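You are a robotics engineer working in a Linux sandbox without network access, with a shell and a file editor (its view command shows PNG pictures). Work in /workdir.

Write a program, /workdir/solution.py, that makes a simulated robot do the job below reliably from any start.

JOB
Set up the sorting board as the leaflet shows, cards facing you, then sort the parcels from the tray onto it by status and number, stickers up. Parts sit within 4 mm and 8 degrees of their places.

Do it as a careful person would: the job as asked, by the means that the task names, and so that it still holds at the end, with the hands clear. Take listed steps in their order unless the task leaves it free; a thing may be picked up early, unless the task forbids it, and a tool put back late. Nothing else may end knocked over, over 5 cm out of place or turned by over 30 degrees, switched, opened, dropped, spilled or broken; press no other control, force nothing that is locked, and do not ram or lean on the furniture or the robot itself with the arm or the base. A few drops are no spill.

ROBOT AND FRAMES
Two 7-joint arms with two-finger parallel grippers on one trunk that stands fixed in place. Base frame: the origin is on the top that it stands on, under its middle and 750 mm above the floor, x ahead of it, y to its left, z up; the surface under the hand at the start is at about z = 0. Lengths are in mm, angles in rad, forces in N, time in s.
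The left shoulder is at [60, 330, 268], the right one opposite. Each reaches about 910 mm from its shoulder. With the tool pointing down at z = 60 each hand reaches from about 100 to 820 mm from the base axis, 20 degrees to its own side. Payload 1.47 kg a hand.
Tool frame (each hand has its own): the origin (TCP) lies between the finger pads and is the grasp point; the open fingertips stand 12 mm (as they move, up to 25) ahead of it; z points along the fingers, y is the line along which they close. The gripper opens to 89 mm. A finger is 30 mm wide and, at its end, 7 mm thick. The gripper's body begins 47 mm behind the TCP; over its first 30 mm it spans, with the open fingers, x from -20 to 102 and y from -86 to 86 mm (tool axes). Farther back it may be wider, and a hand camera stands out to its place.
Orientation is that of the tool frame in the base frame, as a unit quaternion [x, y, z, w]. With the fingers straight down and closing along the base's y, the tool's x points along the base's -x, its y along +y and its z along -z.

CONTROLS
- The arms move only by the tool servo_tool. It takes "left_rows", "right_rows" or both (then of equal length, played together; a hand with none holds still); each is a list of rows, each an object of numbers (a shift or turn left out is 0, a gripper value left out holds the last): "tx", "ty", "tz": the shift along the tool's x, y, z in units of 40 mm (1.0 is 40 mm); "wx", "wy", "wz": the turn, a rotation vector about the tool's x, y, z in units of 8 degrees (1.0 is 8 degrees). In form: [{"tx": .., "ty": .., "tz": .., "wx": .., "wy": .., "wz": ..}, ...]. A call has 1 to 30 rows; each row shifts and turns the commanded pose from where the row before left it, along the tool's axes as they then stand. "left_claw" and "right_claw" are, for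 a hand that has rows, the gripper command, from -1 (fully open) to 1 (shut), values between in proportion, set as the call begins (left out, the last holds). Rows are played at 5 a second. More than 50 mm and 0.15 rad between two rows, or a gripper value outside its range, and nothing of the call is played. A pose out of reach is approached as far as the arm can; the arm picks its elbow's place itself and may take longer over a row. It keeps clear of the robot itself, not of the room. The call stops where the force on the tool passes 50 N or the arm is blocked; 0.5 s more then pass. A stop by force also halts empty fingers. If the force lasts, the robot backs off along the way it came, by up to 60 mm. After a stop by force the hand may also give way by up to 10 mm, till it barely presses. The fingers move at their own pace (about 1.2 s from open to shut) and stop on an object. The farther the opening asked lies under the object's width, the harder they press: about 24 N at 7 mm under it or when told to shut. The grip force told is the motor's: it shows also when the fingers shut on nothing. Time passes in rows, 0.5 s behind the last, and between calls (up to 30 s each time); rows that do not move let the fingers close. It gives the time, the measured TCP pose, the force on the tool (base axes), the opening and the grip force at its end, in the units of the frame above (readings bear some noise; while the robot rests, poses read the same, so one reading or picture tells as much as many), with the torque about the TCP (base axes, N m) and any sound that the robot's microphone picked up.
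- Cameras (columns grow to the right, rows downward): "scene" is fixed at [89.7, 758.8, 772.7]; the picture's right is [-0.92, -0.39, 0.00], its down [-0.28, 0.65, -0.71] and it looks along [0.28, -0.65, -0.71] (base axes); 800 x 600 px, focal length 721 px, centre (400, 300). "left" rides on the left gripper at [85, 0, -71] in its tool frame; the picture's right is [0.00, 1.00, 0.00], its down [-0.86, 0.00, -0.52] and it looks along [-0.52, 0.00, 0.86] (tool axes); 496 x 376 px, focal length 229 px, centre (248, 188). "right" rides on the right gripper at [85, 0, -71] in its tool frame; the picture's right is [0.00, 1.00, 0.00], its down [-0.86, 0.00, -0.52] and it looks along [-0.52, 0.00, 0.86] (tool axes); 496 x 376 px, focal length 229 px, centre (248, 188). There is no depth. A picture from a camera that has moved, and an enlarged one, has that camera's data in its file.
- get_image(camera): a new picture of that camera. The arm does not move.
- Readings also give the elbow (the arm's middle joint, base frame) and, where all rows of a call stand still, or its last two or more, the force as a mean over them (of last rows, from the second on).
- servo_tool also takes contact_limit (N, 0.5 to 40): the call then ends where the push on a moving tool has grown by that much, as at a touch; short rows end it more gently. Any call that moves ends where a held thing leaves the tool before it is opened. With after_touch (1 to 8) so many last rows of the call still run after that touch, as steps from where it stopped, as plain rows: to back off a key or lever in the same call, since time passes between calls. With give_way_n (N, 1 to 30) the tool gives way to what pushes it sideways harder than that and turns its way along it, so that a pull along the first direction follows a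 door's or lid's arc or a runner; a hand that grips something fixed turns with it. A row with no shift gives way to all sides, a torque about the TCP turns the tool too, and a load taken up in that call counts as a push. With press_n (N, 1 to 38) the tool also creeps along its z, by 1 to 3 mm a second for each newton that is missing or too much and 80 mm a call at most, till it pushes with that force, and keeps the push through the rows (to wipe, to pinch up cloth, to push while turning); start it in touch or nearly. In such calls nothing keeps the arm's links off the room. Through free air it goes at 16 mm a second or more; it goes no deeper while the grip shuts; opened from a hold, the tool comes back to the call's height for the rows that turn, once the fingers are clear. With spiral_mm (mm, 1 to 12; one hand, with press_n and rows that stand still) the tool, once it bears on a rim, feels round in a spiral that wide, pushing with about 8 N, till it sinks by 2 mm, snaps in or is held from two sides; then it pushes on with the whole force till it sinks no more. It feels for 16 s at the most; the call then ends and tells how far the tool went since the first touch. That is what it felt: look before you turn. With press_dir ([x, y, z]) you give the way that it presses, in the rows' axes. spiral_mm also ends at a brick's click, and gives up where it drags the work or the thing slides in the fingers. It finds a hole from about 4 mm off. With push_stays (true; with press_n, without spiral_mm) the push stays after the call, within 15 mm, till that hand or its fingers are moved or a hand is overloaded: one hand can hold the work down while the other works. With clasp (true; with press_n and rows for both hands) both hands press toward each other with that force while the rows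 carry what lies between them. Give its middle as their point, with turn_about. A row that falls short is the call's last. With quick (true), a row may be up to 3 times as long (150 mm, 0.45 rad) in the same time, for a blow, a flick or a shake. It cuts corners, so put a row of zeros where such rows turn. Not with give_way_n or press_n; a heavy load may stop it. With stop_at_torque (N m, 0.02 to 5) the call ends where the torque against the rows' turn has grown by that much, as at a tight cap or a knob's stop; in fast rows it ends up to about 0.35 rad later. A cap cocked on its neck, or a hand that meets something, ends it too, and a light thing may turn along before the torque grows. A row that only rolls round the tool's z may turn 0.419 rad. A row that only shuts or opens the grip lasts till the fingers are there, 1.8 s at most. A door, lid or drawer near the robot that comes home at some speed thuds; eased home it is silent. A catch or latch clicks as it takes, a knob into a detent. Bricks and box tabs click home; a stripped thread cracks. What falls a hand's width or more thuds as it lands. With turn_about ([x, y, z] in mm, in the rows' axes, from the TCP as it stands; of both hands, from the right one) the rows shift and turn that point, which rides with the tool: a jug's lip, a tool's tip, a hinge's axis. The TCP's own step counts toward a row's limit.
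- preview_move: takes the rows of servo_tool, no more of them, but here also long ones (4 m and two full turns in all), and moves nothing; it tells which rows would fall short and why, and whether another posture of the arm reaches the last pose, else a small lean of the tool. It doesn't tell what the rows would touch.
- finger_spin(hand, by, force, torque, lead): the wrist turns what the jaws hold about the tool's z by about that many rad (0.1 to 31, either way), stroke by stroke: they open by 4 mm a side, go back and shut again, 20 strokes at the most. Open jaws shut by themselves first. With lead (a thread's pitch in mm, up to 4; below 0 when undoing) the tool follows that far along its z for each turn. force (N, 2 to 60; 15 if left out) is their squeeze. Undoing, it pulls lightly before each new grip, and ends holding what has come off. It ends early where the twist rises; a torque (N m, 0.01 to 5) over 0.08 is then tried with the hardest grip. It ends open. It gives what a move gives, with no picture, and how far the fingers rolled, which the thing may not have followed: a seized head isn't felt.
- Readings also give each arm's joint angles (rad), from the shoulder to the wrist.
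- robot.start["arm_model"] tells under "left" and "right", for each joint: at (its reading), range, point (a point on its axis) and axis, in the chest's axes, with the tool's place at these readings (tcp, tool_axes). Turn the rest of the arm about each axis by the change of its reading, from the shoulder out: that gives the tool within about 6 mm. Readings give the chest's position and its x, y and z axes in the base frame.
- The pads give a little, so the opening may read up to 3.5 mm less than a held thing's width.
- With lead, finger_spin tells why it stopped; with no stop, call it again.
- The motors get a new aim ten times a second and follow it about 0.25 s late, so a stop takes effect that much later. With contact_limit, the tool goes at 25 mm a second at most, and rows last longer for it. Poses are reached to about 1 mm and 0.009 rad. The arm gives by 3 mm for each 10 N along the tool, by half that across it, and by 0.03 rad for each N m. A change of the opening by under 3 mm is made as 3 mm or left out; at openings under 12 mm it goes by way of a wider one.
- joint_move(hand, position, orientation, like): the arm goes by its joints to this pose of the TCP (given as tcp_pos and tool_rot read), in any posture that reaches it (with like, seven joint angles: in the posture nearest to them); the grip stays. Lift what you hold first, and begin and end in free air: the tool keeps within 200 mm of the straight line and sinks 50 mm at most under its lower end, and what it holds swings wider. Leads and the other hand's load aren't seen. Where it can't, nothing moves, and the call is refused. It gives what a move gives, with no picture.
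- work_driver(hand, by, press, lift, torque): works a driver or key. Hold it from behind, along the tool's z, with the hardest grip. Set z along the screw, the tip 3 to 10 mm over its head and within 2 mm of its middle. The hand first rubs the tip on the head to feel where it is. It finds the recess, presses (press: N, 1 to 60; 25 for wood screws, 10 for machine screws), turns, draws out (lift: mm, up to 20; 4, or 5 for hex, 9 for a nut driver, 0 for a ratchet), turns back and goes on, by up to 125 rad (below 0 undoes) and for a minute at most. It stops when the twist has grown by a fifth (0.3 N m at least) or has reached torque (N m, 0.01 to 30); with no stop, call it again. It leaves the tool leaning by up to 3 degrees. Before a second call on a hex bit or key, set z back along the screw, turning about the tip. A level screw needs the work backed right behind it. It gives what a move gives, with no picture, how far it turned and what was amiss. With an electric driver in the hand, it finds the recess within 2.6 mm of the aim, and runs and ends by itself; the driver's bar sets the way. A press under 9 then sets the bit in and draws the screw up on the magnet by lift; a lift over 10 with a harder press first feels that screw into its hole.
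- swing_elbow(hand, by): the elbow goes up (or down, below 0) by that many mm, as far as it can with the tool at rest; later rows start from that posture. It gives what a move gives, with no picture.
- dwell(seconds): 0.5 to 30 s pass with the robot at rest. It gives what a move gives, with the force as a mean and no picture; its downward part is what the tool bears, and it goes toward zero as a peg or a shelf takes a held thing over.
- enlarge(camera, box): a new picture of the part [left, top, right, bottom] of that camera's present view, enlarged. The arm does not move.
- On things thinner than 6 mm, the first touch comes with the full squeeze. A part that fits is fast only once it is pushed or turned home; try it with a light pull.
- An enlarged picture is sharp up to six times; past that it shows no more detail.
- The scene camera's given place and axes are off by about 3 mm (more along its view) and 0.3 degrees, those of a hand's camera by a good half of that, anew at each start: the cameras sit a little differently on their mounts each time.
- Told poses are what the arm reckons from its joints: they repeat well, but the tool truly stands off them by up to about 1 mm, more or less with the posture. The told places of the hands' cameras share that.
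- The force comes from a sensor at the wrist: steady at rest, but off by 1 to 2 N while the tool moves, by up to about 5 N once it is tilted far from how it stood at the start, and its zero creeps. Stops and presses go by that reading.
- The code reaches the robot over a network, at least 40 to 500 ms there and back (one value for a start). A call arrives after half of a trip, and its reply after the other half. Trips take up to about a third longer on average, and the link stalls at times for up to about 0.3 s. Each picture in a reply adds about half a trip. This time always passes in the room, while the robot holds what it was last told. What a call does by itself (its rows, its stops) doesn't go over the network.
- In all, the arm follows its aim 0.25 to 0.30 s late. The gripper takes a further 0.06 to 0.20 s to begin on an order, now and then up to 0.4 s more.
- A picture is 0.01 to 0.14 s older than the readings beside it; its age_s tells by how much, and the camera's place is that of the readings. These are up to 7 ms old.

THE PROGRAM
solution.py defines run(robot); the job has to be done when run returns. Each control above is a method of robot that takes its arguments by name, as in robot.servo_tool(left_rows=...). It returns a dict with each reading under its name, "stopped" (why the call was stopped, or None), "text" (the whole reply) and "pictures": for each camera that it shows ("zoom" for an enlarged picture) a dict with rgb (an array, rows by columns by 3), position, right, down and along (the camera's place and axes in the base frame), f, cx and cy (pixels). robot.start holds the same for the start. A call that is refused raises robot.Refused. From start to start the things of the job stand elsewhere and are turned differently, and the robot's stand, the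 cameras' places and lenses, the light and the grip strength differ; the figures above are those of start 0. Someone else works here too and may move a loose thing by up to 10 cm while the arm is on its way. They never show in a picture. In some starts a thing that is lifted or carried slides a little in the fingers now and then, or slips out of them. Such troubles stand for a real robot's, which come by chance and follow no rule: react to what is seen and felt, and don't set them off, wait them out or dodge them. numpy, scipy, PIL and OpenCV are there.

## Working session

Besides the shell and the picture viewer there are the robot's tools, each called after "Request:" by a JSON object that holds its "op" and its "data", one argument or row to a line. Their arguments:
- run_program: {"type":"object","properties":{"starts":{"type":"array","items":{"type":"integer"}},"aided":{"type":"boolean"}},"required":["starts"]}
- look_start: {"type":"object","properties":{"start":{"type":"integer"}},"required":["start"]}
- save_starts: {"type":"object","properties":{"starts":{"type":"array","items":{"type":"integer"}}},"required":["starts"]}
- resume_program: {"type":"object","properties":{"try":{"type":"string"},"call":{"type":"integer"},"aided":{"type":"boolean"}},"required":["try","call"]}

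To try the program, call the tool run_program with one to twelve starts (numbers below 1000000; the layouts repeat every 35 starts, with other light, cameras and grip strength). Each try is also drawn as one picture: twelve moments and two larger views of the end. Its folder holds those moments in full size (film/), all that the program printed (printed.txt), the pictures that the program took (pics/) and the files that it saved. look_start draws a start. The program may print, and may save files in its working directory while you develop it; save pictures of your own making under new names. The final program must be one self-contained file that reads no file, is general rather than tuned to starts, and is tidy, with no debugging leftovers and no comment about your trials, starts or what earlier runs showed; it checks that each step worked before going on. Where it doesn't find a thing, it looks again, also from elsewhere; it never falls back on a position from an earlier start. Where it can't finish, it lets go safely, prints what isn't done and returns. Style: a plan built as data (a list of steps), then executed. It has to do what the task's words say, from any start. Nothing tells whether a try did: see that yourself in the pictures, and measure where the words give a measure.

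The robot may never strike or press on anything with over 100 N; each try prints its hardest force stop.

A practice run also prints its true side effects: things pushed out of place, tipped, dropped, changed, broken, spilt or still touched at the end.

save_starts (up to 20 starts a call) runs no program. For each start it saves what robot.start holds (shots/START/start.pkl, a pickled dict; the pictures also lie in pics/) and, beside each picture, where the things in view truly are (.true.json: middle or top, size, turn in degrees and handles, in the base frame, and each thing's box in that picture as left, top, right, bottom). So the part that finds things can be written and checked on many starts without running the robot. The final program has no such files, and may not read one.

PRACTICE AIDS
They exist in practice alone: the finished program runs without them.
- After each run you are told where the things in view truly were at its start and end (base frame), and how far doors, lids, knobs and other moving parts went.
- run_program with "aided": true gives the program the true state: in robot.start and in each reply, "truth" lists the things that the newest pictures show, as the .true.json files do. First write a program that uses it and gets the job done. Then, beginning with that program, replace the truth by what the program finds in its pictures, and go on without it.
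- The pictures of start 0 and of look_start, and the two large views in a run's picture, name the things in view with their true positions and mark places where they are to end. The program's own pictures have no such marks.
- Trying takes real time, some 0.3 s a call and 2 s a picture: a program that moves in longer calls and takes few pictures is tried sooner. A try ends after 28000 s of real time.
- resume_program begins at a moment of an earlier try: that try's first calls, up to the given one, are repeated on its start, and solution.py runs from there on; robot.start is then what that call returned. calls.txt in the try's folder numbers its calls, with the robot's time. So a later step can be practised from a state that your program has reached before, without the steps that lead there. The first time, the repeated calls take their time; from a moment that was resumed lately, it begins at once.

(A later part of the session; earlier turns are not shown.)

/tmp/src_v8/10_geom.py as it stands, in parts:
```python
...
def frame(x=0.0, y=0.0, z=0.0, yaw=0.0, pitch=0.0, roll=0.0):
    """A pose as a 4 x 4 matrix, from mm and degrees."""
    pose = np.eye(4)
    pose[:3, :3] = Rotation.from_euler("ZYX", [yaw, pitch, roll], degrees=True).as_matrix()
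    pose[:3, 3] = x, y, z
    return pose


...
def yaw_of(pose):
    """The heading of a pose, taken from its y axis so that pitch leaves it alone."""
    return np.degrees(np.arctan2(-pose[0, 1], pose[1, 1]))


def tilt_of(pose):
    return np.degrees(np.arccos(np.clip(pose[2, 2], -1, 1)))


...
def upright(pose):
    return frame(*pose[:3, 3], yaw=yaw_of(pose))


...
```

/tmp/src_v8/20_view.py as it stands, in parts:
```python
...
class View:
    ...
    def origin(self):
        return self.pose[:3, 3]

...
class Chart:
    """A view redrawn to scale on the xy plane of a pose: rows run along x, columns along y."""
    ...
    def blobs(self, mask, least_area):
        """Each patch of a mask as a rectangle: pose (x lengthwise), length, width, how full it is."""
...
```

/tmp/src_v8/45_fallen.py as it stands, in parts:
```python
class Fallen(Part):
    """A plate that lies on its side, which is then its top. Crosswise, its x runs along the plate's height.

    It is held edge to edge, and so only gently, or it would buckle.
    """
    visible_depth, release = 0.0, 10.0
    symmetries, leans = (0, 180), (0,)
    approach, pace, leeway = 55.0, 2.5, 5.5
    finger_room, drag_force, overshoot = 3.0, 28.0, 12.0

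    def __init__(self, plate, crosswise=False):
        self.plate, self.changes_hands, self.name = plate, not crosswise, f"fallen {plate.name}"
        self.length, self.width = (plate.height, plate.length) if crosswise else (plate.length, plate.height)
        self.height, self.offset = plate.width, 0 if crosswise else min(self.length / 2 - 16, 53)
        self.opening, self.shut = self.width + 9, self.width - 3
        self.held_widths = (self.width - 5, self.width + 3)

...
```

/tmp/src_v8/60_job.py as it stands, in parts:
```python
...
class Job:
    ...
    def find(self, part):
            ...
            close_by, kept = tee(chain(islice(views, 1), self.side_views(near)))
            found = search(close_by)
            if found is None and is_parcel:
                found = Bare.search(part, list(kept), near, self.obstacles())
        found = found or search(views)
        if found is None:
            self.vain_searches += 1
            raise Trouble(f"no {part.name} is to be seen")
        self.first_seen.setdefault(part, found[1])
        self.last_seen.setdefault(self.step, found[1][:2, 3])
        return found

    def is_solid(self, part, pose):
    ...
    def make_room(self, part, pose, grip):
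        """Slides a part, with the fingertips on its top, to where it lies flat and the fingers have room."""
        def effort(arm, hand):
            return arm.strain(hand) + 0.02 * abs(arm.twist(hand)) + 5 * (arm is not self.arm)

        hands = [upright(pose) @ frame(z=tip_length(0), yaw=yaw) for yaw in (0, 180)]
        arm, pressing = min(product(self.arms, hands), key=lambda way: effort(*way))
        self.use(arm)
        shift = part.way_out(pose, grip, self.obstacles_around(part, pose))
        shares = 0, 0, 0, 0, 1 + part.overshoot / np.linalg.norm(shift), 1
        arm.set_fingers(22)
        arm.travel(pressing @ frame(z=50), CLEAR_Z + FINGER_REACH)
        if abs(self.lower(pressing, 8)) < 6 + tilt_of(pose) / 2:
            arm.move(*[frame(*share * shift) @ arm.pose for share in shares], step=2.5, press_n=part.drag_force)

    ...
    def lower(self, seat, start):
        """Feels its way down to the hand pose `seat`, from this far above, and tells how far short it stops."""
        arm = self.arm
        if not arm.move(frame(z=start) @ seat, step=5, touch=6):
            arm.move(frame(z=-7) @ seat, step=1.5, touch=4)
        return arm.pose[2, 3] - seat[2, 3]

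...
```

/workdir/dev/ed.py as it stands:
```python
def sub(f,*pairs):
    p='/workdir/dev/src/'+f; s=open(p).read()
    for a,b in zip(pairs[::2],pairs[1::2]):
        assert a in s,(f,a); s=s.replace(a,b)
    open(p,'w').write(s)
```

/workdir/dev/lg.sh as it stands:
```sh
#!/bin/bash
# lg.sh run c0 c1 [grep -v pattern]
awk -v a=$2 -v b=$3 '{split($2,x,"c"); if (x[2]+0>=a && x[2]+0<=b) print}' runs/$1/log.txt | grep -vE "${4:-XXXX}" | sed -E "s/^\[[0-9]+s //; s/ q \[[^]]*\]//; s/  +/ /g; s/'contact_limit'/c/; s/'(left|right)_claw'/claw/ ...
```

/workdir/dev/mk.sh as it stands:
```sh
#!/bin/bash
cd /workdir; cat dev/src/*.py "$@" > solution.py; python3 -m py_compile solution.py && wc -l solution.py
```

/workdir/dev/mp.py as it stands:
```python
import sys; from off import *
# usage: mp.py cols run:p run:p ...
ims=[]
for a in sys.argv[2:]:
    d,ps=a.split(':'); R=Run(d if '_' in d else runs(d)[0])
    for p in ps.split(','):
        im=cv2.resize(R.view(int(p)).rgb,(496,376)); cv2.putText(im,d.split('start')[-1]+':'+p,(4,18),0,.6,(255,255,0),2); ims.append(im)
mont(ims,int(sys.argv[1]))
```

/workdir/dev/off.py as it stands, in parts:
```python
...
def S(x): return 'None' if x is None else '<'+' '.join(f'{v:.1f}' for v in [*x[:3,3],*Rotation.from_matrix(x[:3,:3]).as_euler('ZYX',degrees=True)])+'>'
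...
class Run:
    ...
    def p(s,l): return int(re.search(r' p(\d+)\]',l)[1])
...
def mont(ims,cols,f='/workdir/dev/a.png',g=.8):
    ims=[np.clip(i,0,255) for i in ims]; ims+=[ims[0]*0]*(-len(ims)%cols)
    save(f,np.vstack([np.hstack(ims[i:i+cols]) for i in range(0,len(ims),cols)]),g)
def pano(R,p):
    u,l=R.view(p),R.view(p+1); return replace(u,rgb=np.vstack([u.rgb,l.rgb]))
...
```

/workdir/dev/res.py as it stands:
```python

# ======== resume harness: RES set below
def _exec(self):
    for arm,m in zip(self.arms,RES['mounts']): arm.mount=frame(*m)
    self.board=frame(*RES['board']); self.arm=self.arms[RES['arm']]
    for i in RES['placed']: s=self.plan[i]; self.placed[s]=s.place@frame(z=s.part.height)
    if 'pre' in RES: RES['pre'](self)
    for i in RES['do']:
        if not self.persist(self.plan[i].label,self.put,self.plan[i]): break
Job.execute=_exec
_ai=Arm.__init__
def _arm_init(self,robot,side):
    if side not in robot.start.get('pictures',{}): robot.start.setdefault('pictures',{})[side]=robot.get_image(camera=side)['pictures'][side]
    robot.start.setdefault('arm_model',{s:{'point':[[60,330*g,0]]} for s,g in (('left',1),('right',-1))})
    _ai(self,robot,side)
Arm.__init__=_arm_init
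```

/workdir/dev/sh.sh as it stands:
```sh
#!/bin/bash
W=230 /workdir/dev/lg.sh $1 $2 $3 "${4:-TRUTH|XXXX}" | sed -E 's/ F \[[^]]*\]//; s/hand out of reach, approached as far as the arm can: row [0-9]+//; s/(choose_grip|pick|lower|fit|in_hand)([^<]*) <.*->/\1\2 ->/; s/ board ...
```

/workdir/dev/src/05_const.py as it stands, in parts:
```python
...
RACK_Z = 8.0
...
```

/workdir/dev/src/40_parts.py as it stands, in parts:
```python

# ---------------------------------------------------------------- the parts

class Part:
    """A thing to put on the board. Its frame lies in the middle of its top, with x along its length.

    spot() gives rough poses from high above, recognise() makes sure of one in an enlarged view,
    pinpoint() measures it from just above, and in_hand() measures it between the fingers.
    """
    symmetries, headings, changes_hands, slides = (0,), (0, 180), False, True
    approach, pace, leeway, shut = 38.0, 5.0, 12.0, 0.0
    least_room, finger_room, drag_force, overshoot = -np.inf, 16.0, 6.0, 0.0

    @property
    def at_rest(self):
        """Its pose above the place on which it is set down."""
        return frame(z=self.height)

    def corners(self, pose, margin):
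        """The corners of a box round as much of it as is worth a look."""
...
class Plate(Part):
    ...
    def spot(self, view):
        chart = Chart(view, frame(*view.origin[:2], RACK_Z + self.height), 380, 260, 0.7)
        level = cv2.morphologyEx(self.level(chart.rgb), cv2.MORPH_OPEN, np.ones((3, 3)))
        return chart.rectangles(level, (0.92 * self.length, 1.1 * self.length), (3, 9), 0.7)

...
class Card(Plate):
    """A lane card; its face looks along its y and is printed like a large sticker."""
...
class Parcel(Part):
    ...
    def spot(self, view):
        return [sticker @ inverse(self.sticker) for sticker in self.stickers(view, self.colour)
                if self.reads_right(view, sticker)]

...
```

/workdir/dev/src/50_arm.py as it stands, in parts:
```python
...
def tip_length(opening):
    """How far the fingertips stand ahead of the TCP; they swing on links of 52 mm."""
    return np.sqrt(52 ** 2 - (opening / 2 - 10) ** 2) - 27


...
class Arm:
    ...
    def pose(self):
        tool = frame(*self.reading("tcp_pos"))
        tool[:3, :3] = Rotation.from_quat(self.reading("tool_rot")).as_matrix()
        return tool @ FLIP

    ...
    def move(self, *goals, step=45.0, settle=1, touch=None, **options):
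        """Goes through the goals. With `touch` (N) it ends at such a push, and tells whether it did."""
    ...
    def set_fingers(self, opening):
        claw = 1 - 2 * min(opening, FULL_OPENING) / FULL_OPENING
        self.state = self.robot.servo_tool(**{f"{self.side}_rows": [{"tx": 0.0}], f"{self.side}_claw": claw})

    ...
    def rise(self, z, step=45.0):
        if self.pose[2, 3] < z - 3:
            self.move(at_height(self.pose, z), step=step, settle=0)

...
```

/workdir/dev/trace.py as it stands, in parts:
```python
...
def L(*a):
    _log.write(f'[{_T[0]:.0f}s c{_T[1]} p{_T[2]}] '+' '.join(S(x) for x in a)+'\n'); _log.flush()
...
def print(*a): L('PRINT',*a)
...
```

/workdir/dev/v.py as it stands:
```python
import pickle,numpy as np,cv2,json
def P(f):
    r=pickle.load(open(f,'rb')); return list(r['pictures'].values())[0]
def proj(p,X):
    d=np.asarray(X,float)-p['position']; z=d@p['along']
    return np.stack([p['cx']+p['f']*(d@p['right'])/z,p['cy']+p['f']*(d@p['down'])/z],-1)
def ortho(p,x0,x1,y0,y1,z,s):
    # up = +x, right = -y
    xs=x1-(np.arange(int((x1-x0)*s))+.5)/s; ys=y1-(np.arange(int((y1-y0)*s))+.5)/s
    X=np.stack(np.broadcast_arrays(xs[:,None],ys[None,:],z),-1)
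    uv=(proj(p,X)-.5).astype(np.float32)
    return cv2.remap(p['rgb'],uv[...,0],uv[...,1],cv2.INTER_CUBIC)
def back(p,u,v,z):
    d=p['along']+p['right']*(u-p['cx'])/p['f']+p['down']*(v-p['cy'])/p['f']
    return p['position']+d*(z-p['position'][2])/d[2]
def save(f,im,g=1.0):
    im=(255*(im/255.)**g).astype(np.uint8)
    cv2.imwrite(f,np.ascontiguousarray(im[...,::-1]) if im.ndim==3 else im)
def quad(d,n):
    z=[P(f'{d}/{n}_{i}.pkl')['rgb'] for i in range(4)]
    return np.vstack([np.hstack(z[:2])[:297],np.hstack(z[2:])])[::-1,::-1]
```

View /workdir/runs/050_start147/film.png

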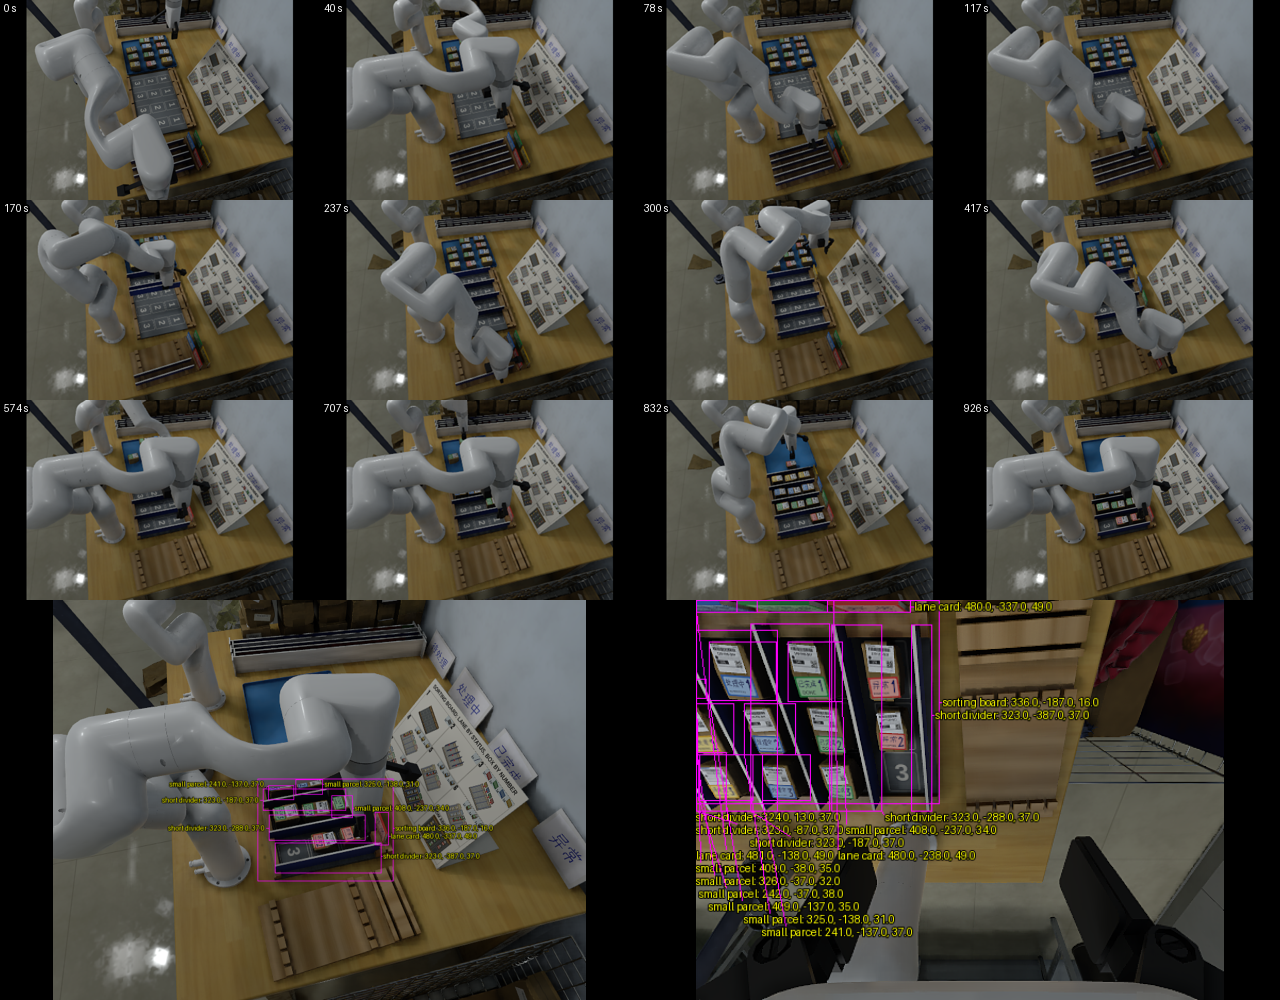

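```bash
cd /workdir/dev; python3 - <<'E'
from off import *
R=Run('050_start172'); v=pano(R,100); c=Card('green')
print([S(p) for p in c.spot(v)])
chart = Chart(v, frame(*v.origin[:2], RACK_Z + c.height), 380, 260, 0.7)
level = cv2.morphologyEx(c.level(chart.rgb), cv2.MORPH_OPEN, np.ones((3, 3)))
lv = np.log(cv2.GaussianBlur(level, (0, 0), 0.7) + 12)
for t in np.arange(lv.min()+.05,lv.max(),.07):
    print(round(t,2),[(np.round(p[:2,3]).tolist(),round(l),round(w,1),round(f,2)) for p,l,w,f in chart.blobs(lv>t,80) if abs(p[0,3]-548)<30 and abs(p[1,3]+395)<40])
x,y=((np.array([548,-395])-v.origin[:2]+(380,260))/.7).astype(int)
mont([cv2.resize(i[x-90:x+90,y-120:y+120][::-1,::-1],None,fx=3,fy=3) for i in (chart.rgb,np.dstack([level*5]*3))],2)
E
cd ..; for s in 147 181; do grep -E ">> put|find " runs/050_start$s/log.txt | awk '{split($3,a,"[p\\]]"); if ($4==">>") p=a[2]; else if (a[2]-p>5) print}' | cut -c1-140; done
```

```text
[]
2.53 [([539.0, -394.0], 83, np.float32(25.0), np.float32(0.93))]
2.6 [([539.0, -394.0], 82, np.float32(24.7), np.float32(0.93))]
2.67 [([539.0, -394.0], 82, np.float32(24.4), np.float32(0.92))]
2.74 [([539.0, -394.0], 82, np.float32(24.0), np.float32(0.93))]
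2.81 [([539.0, -394.0], 81, np.float32(23.7), np.float32(0.93))]
2.88 [([539.0, -394.0], 81, np.float32(23.5), np.float32(0.93))]
2.95 [([539.0, -394.0], 81, np.float32(23.4), np.float32(0.93))]
3.02 [([539.0, -394.0], 81, np.float32(23.3), np.float32(0.93))]
3.09 [([539.0, -394.0], 80, np.float32(23.0), np.float32(0.93))]
3.16 [([539.0, -394.0], 80, np.float32(23.0), np.float32(0.92))]
3.23 [([539.0, -394.0], 81, np.float32(22.8), np.float32(0.92))]
3.3 [([539.0, -394.0], 80, np.float32(22.4), np.float32(0.93))]
3.37 [([539.0, -394.0], 79, np.float32(22.2), np.float32(0.94))]
3.44 [([540.0, -394.0], 79, np.float32(21.4), np.float32(0.93))]
3.51 [([540.0, -394.0], 79, np.float32(21.0), np.float32(0.91))]
3.58 [([540.0, -394.0], 79, np.float32(20.2), np.float32(0.82))]
3.65 [([546.0, -394.0], 80, np.float32(16.9), np.float32(0.72))]
3.72 [([545.0, -394.0], 78, np.float32(13.3), np.float32(0.75))]
3.79 [([547.0, -405.0], 57, np.float32(10.4), np.float32(0.65))]
3.86 []
[315s c229 p81]    find  blue card -> (blue card, <432.8 -489.0 77.5 93.4 0.0 0.0>)
[410s c304 p112]    find  red card -> (red card, <438.0 -576.4 76.8 93.5 0.0 0.0>)
[302s c206 p70]    find  yellow card -> (yellow card, <541.7 -370.2 78.6 94.3 0.0 -0.0>)
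[440s c298 p102]    find  red card -> (red card, <504.4 -373.7 76.4 94.4 -0.0 -0.0>)
[627s c422 p147]    find  blue parcel 1 -> (blue parcel 1, <657.0 406.6 40.8 64.4 -0.1 0.1>)
```

View /workdir/dev/a.png

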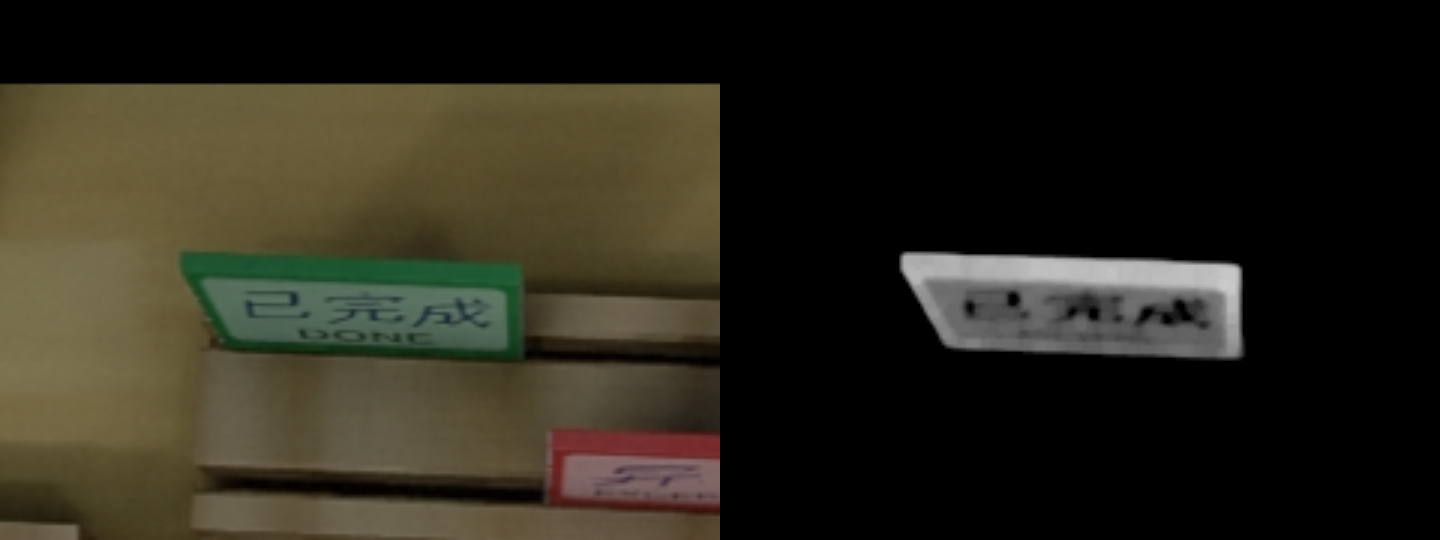

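```bash
cd /workdir/dev; python3 - <<'E'
from ed import sub
sub('60_job.py','''        self.first_seen.setdefault(part, found[1])
        self.last_seen.setdefault(self.step, found[1][:2, 3])
        return found
''','''        guise, pose = found
        self.first_seen.setdefault(part, pose)
        self.last_seen.setdefault(self.step, pose[:2, 3])
        stands = type(guise) in (Cocked, Tumbled) and tilt_of(pose) < 5
        return (part, upright(pose)) if stands else found
''')
E
cp -r src /tmp/src_v9; cat slides.py | head -30; cat > sl.py <<'E'

def _exec(self):
    arm=self.right; rob=self.robot
    def card():
        t=rob.r.get_image(camera='right')['truth']
        return [(x['name'][:5],x['centre'],x['yaw'],x['tilt']) for x in t if x['centre'][2]<30 and 'parcel' not in x['name']]
    L('start',card()); c=arm.pose
    for f,dx,op in ((8,-20,22),(14,-20,22),(20,-20,22),(28,-20,22),(20,20,22),(14,20,0),(20,-20,0),(20,20,45)):
        p=[x[1] for x in card() if 'lane' in x[0]][0]
        arm.rise(70); arm.set_fingers(op); seat=frame(p[0],p[1],19.3+tip_length(op),yaw_of(c)); arm.move(frame(z=20)@seat); self.lower(seat,8)
        try: arm.move(*[frame(dx*s)@arm.pose for s in (0,0,0,0,1)],step=2.5,press_n=f)
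        except Trouble as t: L('T',str(t)[:40])
        arm.rise(70); L('RESULT',f,dx,op,card())
Job.execute=_exec
E
cd ..; dev/mk.sh dev/trace.py dev/res.py dev/sl.py; sed -n 228,233p runs/048_start3/calls.txt | cut -c1-150
```

```text
import sys,re,glob,numpy as np
for f in sorted(glob.glob(f'runs/{sys.argv[1]}_*/log.txt')):
    for l in open(f):
        if 'in_hand' in l and '->' in l and l[0]=='[':
            v=[np.array(x.split(),float) for x in re.findall(r'<([-\d. ]+)>',l)]
            if len(v)<2: continue
            d=v[-1]-v[0]
            if max(abs(d[[0,2,4]]))>float(sys.argv[2]): print(f.split('/')[1],l.strip()[:150])
1710 solution.py
228 374.5 s servo_tool
229 377.3 s servo_tool
230 379.7 s servo_tool
231 382.2 s servo_tool
232 383.6 s servo_tool
233 385.4 s servo_tool
```

Request:
{"op": "resume_program", "data": {
  "try": "048_start3",
  "call": 229,
  "aided": true
}}

```text
start 3: the program ran to its end; ended at 423 s after 27 calls; force stops 0; side effects: sort card pending is still touched; picture: runs/051_start3/film.png
truly, at the start (base frame, mm): sorting board middle [317.0, 1.0, 16.0], turned -89.0 degrees; short divider middle [337.0, -264.0, 31.0], turned -88.0 degrees; short divider middle [339.0, -298.0, 31.0], turned -88.0 degrees; short divider middle [340.0, -332.0, 31.0], turned -88.0 degrees; short divider middle [342.0, -365.0, 31.0], turned -88.0 degrees; short divider middle [343.0, -399.0, 31.0], turned -88.0 degrees; lane card middle [547.0, -367.0, 43.0], turned -88.0 degrees; lane card middle [505.0, -281.0, 43.0], turned -88.0 degrees; lane card middle [543.0, -279.0, 43.0], turned -88.0 degrees; lane card middle [509.0, -368.0, 43.0], turned -88.0 degrees; small parcel middle [461.0, 293.0, 25.0], turned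 -91.0 degrees; small parcel middle [249.0, 449.0, 22.0], turned -86.0 degrees; small parcel middle [249.0, 293.0, 28.0], turned -91.0 degrees; small parcel middle [461.0, 371.0, 25.0], turned -94.0 degrees; small parcel middle [461.0, 527.0, 21.0], turned -93.0 degrees; small parcel middle [355.0, 449.0, 27.0], turned -88.0 degrees
truly, at the end (base frame, mm): sorting board middle [317.0, 1.0, 16.0], turned -89.0 degrees; short divider middle [300.0, 202.0, 37.0], turned -89.0 degrees; short divider middle [302.0, 101.0, 37.0], turned -89.0 degrees; short divider middle [305.0, 2.0, 37.0], turned -89.0 degrees; short divider middle [307.0, -99.0, 37.0], turned -89.0 degrees; short divider middle [309.0, -199.0, 37.0], turned -89.0 degrees; lane card middle [364.0, 45.0, 16.0], turned 2.0 degrees; lane card middle [505.0, -280.0, 43.0], turned -88.0 degrees; lane card middle [543.0, -279.0, 43.0], turned -88.0 degrees; lane card middle [509.0, -368.0, 43.0], turned -88.0 degrees; small parcel middle [461.0, 293.0, 25.0], turned -91.0 degrees; small parcel middle [249.0, 449.0, 22.0], turned -86.0 degrees; small parcel middle [249.0, 293.0, 28.0], turned -91.0 degrees; small parcel middle [461.0, 371.0, 25.0], turned -94.0 degrees; small parcel middle [461.0, 527.0, 21.0], turned -93.0 degrees; small parcel middle [355.0, 449.0, 27.0], turned -88.0 degrees
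       ~~~~^^^^^^^^^^^^^^^
  File "solution.py", line 1606, in run
    Job(robot, make_plan()).execute()
    ~~~~~~~~~~~~~~~~~~~~~~~~~~~~~~~^^
  File "solution.py", line 1709, in _exec
    arm.rise(70); L('RESULT',f,dx,op,card())
    ~~~~~~~~^^^^
  File "solution.py", line 1125, in rise
    self.move(at_height(self.pose, z), step=step, settle=0)
    ~~~~~~~~~^^^^^^^^^^^^^^^^^^^^^^^^^^^^^^^^^^^^^^^^^^^^^^
  File "solution.py", line 1100, in move
    raise Trouble(stopped)
<run_path>.Trouble: stopped in row 1 (right hand): the held thing left the tool; the commanded pose is now the measured one
```

```bash
cd /workdir; grep -v TRUTH runs/051_start3/log.txt | sed -E 's/ q \[[^]]*\]//' | cut -c1-190 | head -36
```

```text
[0s c2 p2] start ((sorti, (317.00, 1.00, 16.00), -89.00, 0), (lane , (373.00, 41.00, 17.00), 2.00, 90))
[380s c3 p2]       . s r 1  <373.9 42.3 70.1 91.9 -0.2 0.1> F [-0.1  0.1  0.3] w 22.00 0
[381s c4 p2]       . s r 1 {'right_claw': 0.51} <374.0 41.8 69.8 91.9 -0.2 0.1> F [-0.1 -0.4  0. ] w 22.00 0
[382s c5 p2]       . s r 2  <373.1 41.5 64.6 91.9 -0.2 0.1> F [ 0.  -0.3  0.3] w 22.00 0
[390s c6 p2]       . s l 30 {'contact_limit': 6} <356.5 332.0 269.3 26.5 -0.1 0.1> F [-0.3  0.2 -0.1] w 88.80 0
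[396s c7 p2]       . s l 30 {'contact_limit': 6} <363.7 212.4 179.4 53.2 -0.2 0.3> F [-0.3  0.2 -0.1] w 88.80 0
[402s c8 p2]       . s l 30 {'contact_limit': 6} <367.1 131.8 118.4 72.2 0.3 -0.1> F [-0.3  0.5 -0.1] w 88.80 0 stopped in row 23 (left hand): TOUCH (hand on the other arm); the commanded po
[402s c8 p2]    lower  <373.0 41.0 44.3 91.9 0.0 0.0> 8 -> 74.11
[404s c9 p2]       . s r 14 {'press_n': 8} <373.0 38.0 57.2 91.8 -0.4 0.2> F [-0.3 -0.4  0.2] w 22.00 0 right hand out of reach, approached as far as the arm can: row 2 (row 2: the arm would
[405s c10 p2]       . s r 1  <372.5 36.3 66.3 91.5 0.4 0.7> F [ 0.9 -1.5 -7.1] w 22.00 0
[405s c10 p2] RESULT 8 -20 22 ((sorti, (317.00, 1.00, 16.00), -89.00, 0), (lane , (373.00, 41.00, 17.00), 2.00, 90))
[407s c11 p2]       . s r 1  <373.0 35.9 68.7 91.5 0.7 0.7> F [  1.6  -2.8 -10. ] w 22.00 0
[408s c12 p2]       . s r 1 {'right_claw': 0.51} <373.0 36.0 68.7 91.5 0.8 0.7> F [  1.5  -2.6 -10. ] w 22.00 0
[409s c13 p2]       . s r 2  <373.8 40.2 65.3 91.6 -0.7 0.1> F [ 2.1 -6.  -8.7] w 22.00 0
[411s c14 p2]       . s l 24 {'contact_limit': 6} <369.8 128.9 120.9 73.7 1.3 -1.0> F [0.5 0.4 1.4] w 88.80 0 stopped in row 3 (left hand): TOUCH (hand on the other arm); the commanded pose 
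[411s c14 p2]    lower  <373.0 41.0 44.3 91.9 0.0 0.0> 8 -> 76.61
[412s c15 p2]       . s r 14 {'press_n': 14} <374.4 36.4 58.8 91.5 -0.8 0.5> F [-0.2 -0.3  0.3] w 22.00 0 right hand out of reach, approached as far as the arm can: row 1 (row 1: the arm wou
[413s c16 p2]       . s r 1  <373.8 34.8 67.1 91.1 -0.2 0.8> F [ 1.1 -1.5 -5.3] w 22.00 0
[413s c16 p2] RESULT 14 -20 22 ((sorti, (317.00, 1.00, 16.00), -89.00, 0), (lane , (373.00, 41.00, 17.00), 2.00, 90))
[415s c17 p2]       . s r 1 {'right_claw': 0.51} <374.5 35.6 67.5 91.1 -0.3 0.8> F [ 1.1 -2.4 -6.4] w 22.00 0
[416s c18 p2]       . s r 2  <375.0 39.3 65.1 91.5 -1.0 0.1> F [ 2.9 -7.5 -4.7] w 22.00 0
[417s c19 p2]       . s l 24 {'contact_limit': 6} <369.6 127.5 120.2 75.2 1.4 -1.2> F [0.4 1.  0.9] w 88.80 0 stopped in row 3 (left hand): TOUCH (hand on the other arm); the commanded pose 
[417s c19 p2]    lower  <373.0 41.0 44.3 91.9 0.0 0.0> 8 -> 75.91
[422s c20 p2]       . s r 14 {'press_n': 20} <365.2 39.6 43.6 91.0 -1.5 -1.0> F [ 8.3 -2.5 19.8] w 24.10 4
[423s c21 p2]       . s r 1  <365.7 39.7 44.5 91.2 -1.5 -1.2> F [ 0.5 -1.1  2.9] w 21.60 0 right hand out of reach, approached as far as the arm can: row 1 (row 1: the arm would meet the oth
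[423s c21 p2] CRASH Traceback (most recent call last):
  File "solution.py", line 1678, in run
    try: _run(_Robot(robot))
         ~~~~^^^^^^^^^^^^^^^
  File "solution.py", line 1606, in run
    Job(robot, make_plan()).execute()
    ~~~~~~~~~~~~~~~~~~~~~~~~~~~~~~~^^
  File "solution.py", line 1709, in _exec
    arm.rise(70); L('RESULT',f,dx,op,card())
    ~~~~~~~~^^^^
  File "solution.py", line 1125, in rise
```

```bash
cd /workdir; sed -i 's/    arm=self.right; rob=self.robot/    arm=self.arm=self.right; rob=self.robot/' dev/sl.py; sed -i "s/        arm.rise(70); L('RESULT'/        arm.set_fingers(op+10); arm.rise(70); L('RESULT'/" dev/sl.py; dev/mk.sh dev/trace.py dev/res.py dev/sl.py
```

```text
1710 solution.py
```

Request:
{"op": "resume_program", "data": {
  "try": "048_start3",
  "call": 229,
  "aided": true
}}

```text
start 3: the program ran to its end; ended at 501 s after 83 calls; force stops 0; side effects: none; picture: runs/052_start3/film.png
truly, at the start (base frame, mm): sorting board middle [317.0, 1.0, 16.0], turned -89.0 degrees; short divider middle [337.0, -264.0, 31.0], turned -88.0 degrees; short divider middle [339.0, -298.0, 31.0], turned -88.0 degrees; short divider middle [340.0, -332.0, 31.0], turned -88.0 degrees; short divider middle [342.0, -365.0, 31.0], turned -88.0 degrees; short divider middle [343.0, -399.0, 31.0], turned -88.0 degrees; lane card middle [547.0, -367.0, 43.0], turned -88.0 degrees; lane card middle [505.0, -281.0, 43.0], turned -88.0 degrees; lane card middle [543.0, -279.0, 43.0], turned -88.0 degrees; lane card middle [509.0, -368.0, 43.0], turned -88.0 degrees; small parcel middle [461.0, 293.0, 25.0], turned -91.0 degrees; small parcel middle [249.0, 449.0, 22.0], turned -86.0 degrees; small parcel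 middle [249.0, 293.0, 28.0], turned -91.0 degrees; small parcel middle [461.0, 371.0, 25.0], turned -94.0 degrees; small parcel middle [461.0, 527.0, 21.0], turned -93.0 degrees; small parcel middle [355.0, 449.0, 27.0], turned -88.0 degrees
truly, at the end (base frame, mm): sorting board middle [317.0, 1.0, 16.0], turned -89.0 degrees; short divider middle [300.0, 202.0, 37.0], turned -89.0 degrees; short divider middle [303.0, 102.0, 37.0], turned -89.0 degrees; short divider middle [305.0, 2.0, 37.0], turned -89.0 degrees; short divider middle [307.0, -99.0, 37.0], turned -89.0 degrees; short divider middle [309.0, -199.0, 37.0], turned -89.0 degrees; lane card middle [358.0, 65.0, 16.0], turned 1.0 degrees; lane card middle [505.0, -280.0, 43.0], turned -88.0 degrees; lane card middle [543.0, -279.0, 43.0], turned -88.0 degrees; lane card middle [509.0, -368.0, 43.0], turned -88.0 degrees; small parcel middle [461.0, 293.0, 25.0], turned -91.0 degrees; small parcel middle [249.0, 449.0, 22.0], turned -86.0 degrees; small parcel middle [249.0, 293.0, 28.0], turned -91.0 degrees; small parcel middle [461.0, 371.0, 25.0], turned -94.0 degrees; small parcel middle [461.0, 527.0, 21.0], turned -93.0 degrees; small parcel middle [355.0, 449.0, 27.0], turned -88.0 degrees
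```

```bash
cd /workdir; grep -E "press_n|RESULT|T stop|CRASH" runs/052_start3/log.txt | sed -E 's/ q \[[^]]*\]//' | cut -c1-190 | head -36
```

```text
[390s c8 p2]       . s r 14 {'press_n': 8} <356.9 42.6 43.9 91.9 -0.2 -0.4> F [ 3.2 -0.5  8.3] w 22.40 2
[393s c10 p2] RESULT 8 -20 22 ((sorti, (317.00, 1.00, 16.00), -89.00, 0), (lane , (358.00, 43.00, 16.00), 2.00, 90))
[405s c16 p2]       . s r 14 {'press_n': 14} <344.4 45.8 43.7 91.9 -0.4 -0.9> F [ 5.2 -0.2 12.7] w 23.10 2
[408s c18 p2] RESULT 14 -20 22 ((sorti, (317.00, 1.00, 16.00), -89.00, 0), (lane , (344.00, 45.00, 16.00), 2.00, 90))
[420s c24 p2]       . s r 14 {'press_n': 20} <333.6 48.8 43.0 91.3 -0.5 -1.6> F [ 7.7 -2.  19.1] w 24.10 5
[424s c26 p2] RESULT 20 -20 22 ((sorti, (317.00, 1.00, 16.00), -89.00, 0), (lane , (333.00, 49.00, 16.00), 2.00, 90))
[436s c32 p2]       . s r 14 {'press_n': 28} <325.8 53.1 43.0 91.6 -0.5 -2.0> F [10.2 -5.1 27.8] w 24.80 7
[439s c34 p2] RESULT 28 -20 22 ((sorti, (317.00, 1.00, 16.00), -89.00, 0), (lane , (326.00, 53.00, 17.00), 2.00, 90))
[451s c40 p2]       . s r 14 {'press_n': 20} <344.0 57.6 43.5 91.9 -0.4 0.6> F [-8.7 -0.7 19.2] w 23.70 4
[454s c42 p2] RESULT 20 20 22 ((sorti, (317.00, 1.00, 16.00), -89.00, 0), (lane , (344.00, 57.00, 17.00), 2.00, 90))
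[467s c48 p2]       . s r 14 {'press_n': 14} <362.3 61.0 42.8 92.1 -0.2 -0.2> F [-6.9 -0.2 15.1] w 0.00 19
[470s c50 p2] RESULT 14 20 0 ((sorti, (317.00, 1.00, 16.00), -89.00, 0), (lane , (359.00, 59.00, 17.00), 2.00, 90))
[482s c56 p2]       . s r 14 {'press_n': 20} <348.7 63.2 42.8 91.5 -0.6 -1.3> F [ 8.5 -0.7 19.6] w 0.00 19
[485s c58 p2] RESULT 20 -20 0 ((sorti, (317.00, 1.00, 16.00), -89.00, 0), (lane , (345.00, 63.00, 17.00), 2.00, 90))
[497s c64 p2]       . s r 14 {'press_n': 20} <362.1 67.2 41.3 92.3 -0.2 0.6> F [-9.2 -2.  19.6] w 47.20 7
[501s c66 p2] RESULT 20 20 45 ((sorti, (317.00, 1.00, 16.00), -89.00, 0), (lane , (358.00, 65.00, 16.00), 1.00, 90))
```

```bash
cd /workdir; grep -E "press_n" runs/0[0-4]*/log.txt | grep -v "^runs/048" | sed -E "s/ q \[[^]]*\]//; s/runs.//; s/.log.txt:\[[0-9]+s//; s/ +/ /g; s/'press_n'//" | grep -v ": 6.0}" | cut -c1-125 | head -60
```

```text
014_start29 c23 p8] . s l 11 {: 6} <392.3 287.8 72.0 -4.0 0.1 -0.0> F [-1.5 1.3 4.7] w 22.00
016_start30 c628 p198] . s l 11 {: 6} <444.9 264.0 68.6 -3.6 -0.2 0.1> F [1. 2.4 6.1] w 22.40
027_start117 c163 p54] . s r 4 {: 6} <329.3 -231.0 43.4 1.9 -0.1 0.2> F [-1.9 -0.8 4.1] w 21.50 0
031_start117 c20 p10] . s r 28 {: 12.0} <314.2 -274.7 32.8 1.7 0.1 -0.3> F [-0.2 -5.6 11.1] w 22.80 3
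031_start117 c41 p18] . s r 18 {: 12.0} <317.9 -254.6 32.6 0.1 0.1 -0.7> F [-2.6 -6.9 13.3] w 23.20 3
032_start117 c20 p10] . s r 30 {: 28.0} <330.1 -268.8 24.4 1.5 -0.9 -0.7> F [-0.3 -6.1 29.6] w 23.20 4
035_start115 c22 p12] . s r 20 {: 28.0} <329.2 -201.3 42.8 1.7 0.5 0.1> F [-2.5 -7.3 31.1] w 25.50 6
036_start117 c30 p13] . s r 30 {: 28.0} <324.4 -271.1 24.6 1.7 -1.3 0.2> F [ 2.5 -2.8 35.8] w 24.80 5
036_start117 c31 p13] . s r 2 {: 28.0} <324.4 -269.9 24.8 1.8 -1.5 -0.1> F [ 4.7 -4.8 28.3] w 24.00 3
037_start115 c22 p12] . s r 20 {: 28.0} <328.3 -197.5 40.1 1.9 0.2 0.7> F [-3. 3.9 22.7] w 25.20 4
038_start130 c85 p30] . s l 18 {: 28.0} <334.5 245.1 38.5 178.9 0.3 -0.3> F [ 1. 7.6 26.7] w 30.00 8
038_start130 c114 p44] . s l 27 {: 28.0} <368.9 240.4 27.9 178.6 0.6 1.0> F [ 4.9 -6.5 26.4] w 26.90 4
038_start130 c139 p55] . s l 18 {: 28.0} <347.8 253.9 34.8 0.5 -0.5 1.0> F [-8.5 2.1 28.7] w 23.80 3
038_start130 c163 p65] . s l 18 {: 28.0} <365.4 251.7 29.3 0.3 -0.7 0.2> F [ 2.9 4.3 26.9] w 23.00 3
038_start130 c188 p76] . s l 20 {: 28.0} <376.0 260.9 30.1 -0.8 -0.0 -1.3> F [-1.5 -0.7 3.4] w 21.10 0 stops so far: 1, the h
038_start130 c219 p87] . s l 18 {: 28.0} <381.7 267.1 29.0 -0.3 -0.5 0.8> F [-3.6 4. 30.2] w 23.00 3 stops so far: 1, the har
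```

```bash
cd /workdir/dev; python3 - <<'E'
from ed import sub
sub('40_parts.py','least_room, finger_room, drag_force, overshoot = -np.inf, 16.0, 6.0, 0.0','least_room, finger_room, flattening_force = -np.inf, 16.0, DRAG_FORCE')
sub('45_fallen.py','finger_room, drag_force, overshoot = 3.0, 28.0, 12.0','finger_room, flattening_force = 10.0, 24.0')
sub('60_job.py','''        shares = 0, 0, 0, 0, 1 + part.overshoot / np.linalg.norm(shift), 1
''','''        force = part.flattening_force if tilt_of(pose) > 8 else DRAG_FORCE
        shares = 0, 0, 0, 0, 1 + LAG_PER_NEWTON * force / np.linalg.norm(shift), 1
''','press_n=part.drag_force','press_n=force')
sub('40_parts.py','''- the parts

''','''- the parts

DRAG_FORCE, LAG_PER_NEWTON = 6.0, 0.45


''')
E
cd ..; W=135 dev/sh.sh 048_start11 500 720 "TRUTH| fit|bfit|\. [sj] |inspect|>> put|stand_up" | cut -c1-135 | head -50
```

```text
c505 p180] find blue card -> (fallen blue card, <336.2 -94.6 45.9 32.5 20.7 14.7>)
c508 p182] choose_grip fallen blue card -> (22.07, right, <24 0 8.8 0 0 0>, 0)
c508 p182] choose_grip fallen blue card -> (27.76, right, <0 0 4.9 180 0 0>, 180)
c513 p183] PRINT blue card: the fallen blue card isn't where it was
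c522 p189] find blue card -> (fallen blue card, <336.1 -94.7 45.9 32.5 20.8 14.7>)
c525 p191] choose_grip fallen blue card -> (21.07, right, <24 0 8.8 0 0 0>, 0)
c525 p191] choose_grip fallen blue card -> (27.77, right, <0 0 4.9 180 0 0>, 180)
c531 p192] >> make_room fallen blue card <334.9 -95 43 30.9 19.4 13> <24 0 8.8 0 0 0>
c540 p194] lower -> 7.61
c544 p194] PRINT blue card: the fingers met something
c553 p200] find blue card -> (fallen blue card, <339 -97.2 19.8 16.4 2.5 0>)
c556 p202] choose_grip fallen blue card -> (19.43, right, <24 0 8.8 0 0 0>, 0)
c556 p202] choose_grip fallen blue card -> (76.34, right, <0 0 4.9 0 0 0>, 0)
c562 p203] >> make_room fallen blue card <337 -97.3 18.8 16.3 -1.9 0> <24 0 8.8 0 0 0>
c571 p205] lower -> 0.38
c575 p205] PRINT blue card: stopped in row 11 (right hand): the force on the tool passed its limit at 50 N (the readings are from after
c575 p205] PRINT FAILED blue card
c575 p205] END real 1434.49 cpu 58.56 15:28:44 {'joint_move': array([ 58., 178., 160.]), 'enlarge': array([183., 193., 0.]), 'servo_too
```

```bash
cd /workdir; grep -E "bfit|TRUTH lane" runs/048_start11/log.txt | grep -E " p18[0-3]\]| p192\]" | cut -c1-170; grep -E "TRUTH lane" runs/048_start11/log.txt | tail -8;  W=135 dev/sh.sh 048_start15 395 720 "TRUTH| fit|bfit|\. [sj] |inspect|>> put|stand_up" | cut -c1-135 | head -50; grep -E "DROP|PRINT|find|TRUTH lane" runs/048_start19/log.txt | grep -v divider | cut -c1-120 | tail -12; cd dev; python3 mp.py 3 048_start11:180,183,200
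```

```text
[735s c505 p180]    bfit <331.4 -96.0 25.0 31.0 0.0 0.0> -> <334.0 -95.0 38.3 30.9 10.4 0.0> [ 5 11 13  6] [ 5 11 13  6]
[735s c505 p180]    bfit <331.4 -96.0 25.0 31.0 0.0 0.0> -> <336.2 -94.6 45.9 32.5 20.7 14.7> [11 11 13 13] [11 11 13 13]
[743s c511 p183]    bfit <336.2 -94.6 45.9 32.5 20.7 14.7> -> <334.9 -95.0 43.0 30.7 19.2 13.2> [ 1 10 13  7] [ 1 10 13  7]
[760s c528 p192]    bfit <336.1 -94.7 45.9 32.5 20.8 14.7> -> <334.9 -95.0 43.0 30.9 19.4 13.0> [ 1 10 13  8] [ 1 10 13  8]
[659s c427 p138]    TRUTH lane card 335.0 -94.0 39.0 -147.0 78 80.0 5.0 70.0
[777s c539 p194]    TRUTH lane card 335.0 -94.0 39.0 -146.0 87 80.0 5.0 70.0
[778s c540 p194]    TRUTH lane card 334.0 -94.0 39.0 -146.0 87 80.0 5.0 70.0
[783s c541 p194]    TRUTH lane card 339.0 -99.0 24.0 -160.0 91 80.0 5.0 70.0
[784s c542 p194]    TRUTH lane card 338.0 -96.0 16.0 -164.0 90 80.0 5.0 70.0
[824s c571 p205]    TRUTH lane card 339.0 -96.0 16.0 -164.0 90 80.0 5.0 70.0
[827s c572 p205]    TRUTH lane card 338.0 -91.0 16.0 -164.0 90 80.0 5.0 70.0
[828s c573 p205]    TRUTH lane card 338.0 -90.0 16.0 -164.0 90 80.0 5.0 70.0
c399 p151] find green card -> (fallen green card, <542.8 -353.3 22.1 91.2 1.2 23.1>)
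c402 p153] choose_grip fallen green card -> (1.71, right, <-24 0 8.8 180 0 0>, 180)
c402 p153] choose_grip fallen green card -> (9.46, right, <0 0 4.9 180 0 0>, 180)
c413 p154] PRINT green card: the fingers missed the fallen green card
c422 p160] find green card -> (fallen green card, <544.5 -353.9 21.8 91 1 22.3>)
c425 p162] choose_grip fallen green card -> (1.71, right, <-24 0 8.8 180 0 0>, 180)
c425 p162] choose_grip fallen green card -> (4.46, right, <0 0 4.9 180 0 0>, 180)
c431 p163] >> make_room fallen green card <544.9 -354.8 17.6 91 0 21> <-24 0 8.8 180 0 0>
c440 p165] lower -> 6.83
c444 p165] PRINT green card: the fingers met something
c453 p171] find green card -> (fallen green card, <529.3 -348.4 26.5 92.2 0.3 28.7>)
c456 p173] choose_grip fallen green card -> (1.69, right, <-24 0 8.8 180 0 0>, 180)
c456 p173] choose_grip fallen green card -> (18.46, right, <0 0 4.9 180 0 0>, 180)
c462 p174] >> make_room fallen green card <530.3 -349.3 20.9 -177.9 -27.3 -0.1> <0 0 4.9 180 0 0>
c471 p176] lower -> 7.51
c475 p176] PRINT green card: the fingers met something
c484 p182] find green card -> (fallen green card, <523.9 -347.4 27.9 92 0.1 31.2>)
c487 p184] choose_grip fallen green card -> (1.69, right, <-24 0 8.8 180 0 0>, 180)
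c487 p184] choose_grip fallen green card -> (18.46, right, <0 0 4.9 180 0 0>, 180)
c493 p185] >> make_room fallen green card <525.3 -348.4 22.3 -178 -30 0> <0 0 4.9 180 0 0>
c502 p187] lower -> 6.31
c506 p187] PRINT green card: the fingers met something
c515 p193] find green card -> (fallen green card, <522.8 -347.4 27.5 92.3 0 30.5>)
c518 p195] choose_grip fallen green card -> (1.68, right, <-24 0 8.8 180 0 0>, 180)
c518 p195] choose_grip fallen green card -> (21.46, right, <0 0 4.9 180 0 0>, 180)
c518 p195] >> make_room fallen green card <522.8 -347.4 27.5 -177.7 -30.5 0> <0 0 4.9 180 0 0>
c526 p197] lower -> 1.00
c530 p197] PRINT green card: stopped in row 7 (right hand): the force on the tool passed its limit at 50 N (the readings are from after
c539 p203] find green card -> (fallen green card, <529.9 -348.9 24.3 91.7 0.5 25.7>)
c542 p205] choose_grip fallen green card -> (1.70, right, <-24 0 8.8 180 0 0>, 180)
c542 p205] choose_grip fallen green card -> (17.46, right, <0 0 4.9 180 0 0>, 180)
c548 p206] >> make_room fallen green card <529.8 -350 18.4 91.7 -0.3 24.6> <-24 0 8.8 180 0 0>
c557 p208] lower -> 8.85
c561 p208] PRINT green card: the fingers met something
c570 p214] find green card -> (fallen green card, <523.7 -348.7 26.7 92.2 0.3 29.4>)
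c573 p216] choose_grip fallen green card -> (1.69, right, <-24 0 8.8 180 0 0>, 180)
c573 p216] choose_grip fallen green card -> (20.46, right, <0 0 4.9 180 0 0>, 180)
c573 p216] >> make_room fallen green card <523.7 -348.7 26.7 -177.9 -29.4 0.3> <0 0 4.9 180 0 0>
c581 p218] lower -> 1.85
c585 p218] PRINT green card: stopped in row 3 (right hand): the force on the tool passed its limit at 50 N (the readings are from after
c585 p218] PRINT FAILED green card
c585 p218] END real 1500.30 cpu 72.42 15:28:44 {'joint_move': array([ 63., 172., 194.]), 'enlarge': array([198., 227., 0.]), 'servo_too
[307s c199 p66]    TRUTH lane card 429.0 -5.0 140.0 -93.0 0 80.0 5.0 70.0
[308s c200 p66]    TRUTH lane card 433.0 65.0 54.0 177.0 90 80.0 5.0 70.0
[308s c200 p66] DROP yellow card
[310s c201 p66] PRINT yellow card: dropped on purpose
[409s c292 p128] PRINT yellow card: no yellow card is to be seen
[513s c390 p196] PRINT yellow card: no yellow card is to be seen
[513s c390 p196] PRINT yellow card: skip
[513s c390 p196] PRINT yellow card: skip
[513s c390 p196] PRINT yellow card: skip
[513s c390 p196] PRINT yellow card: skip
[513s c390 p196] PRINT yellow card: skip
[513s c390 p196] PRINT FAILED yellow card
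```

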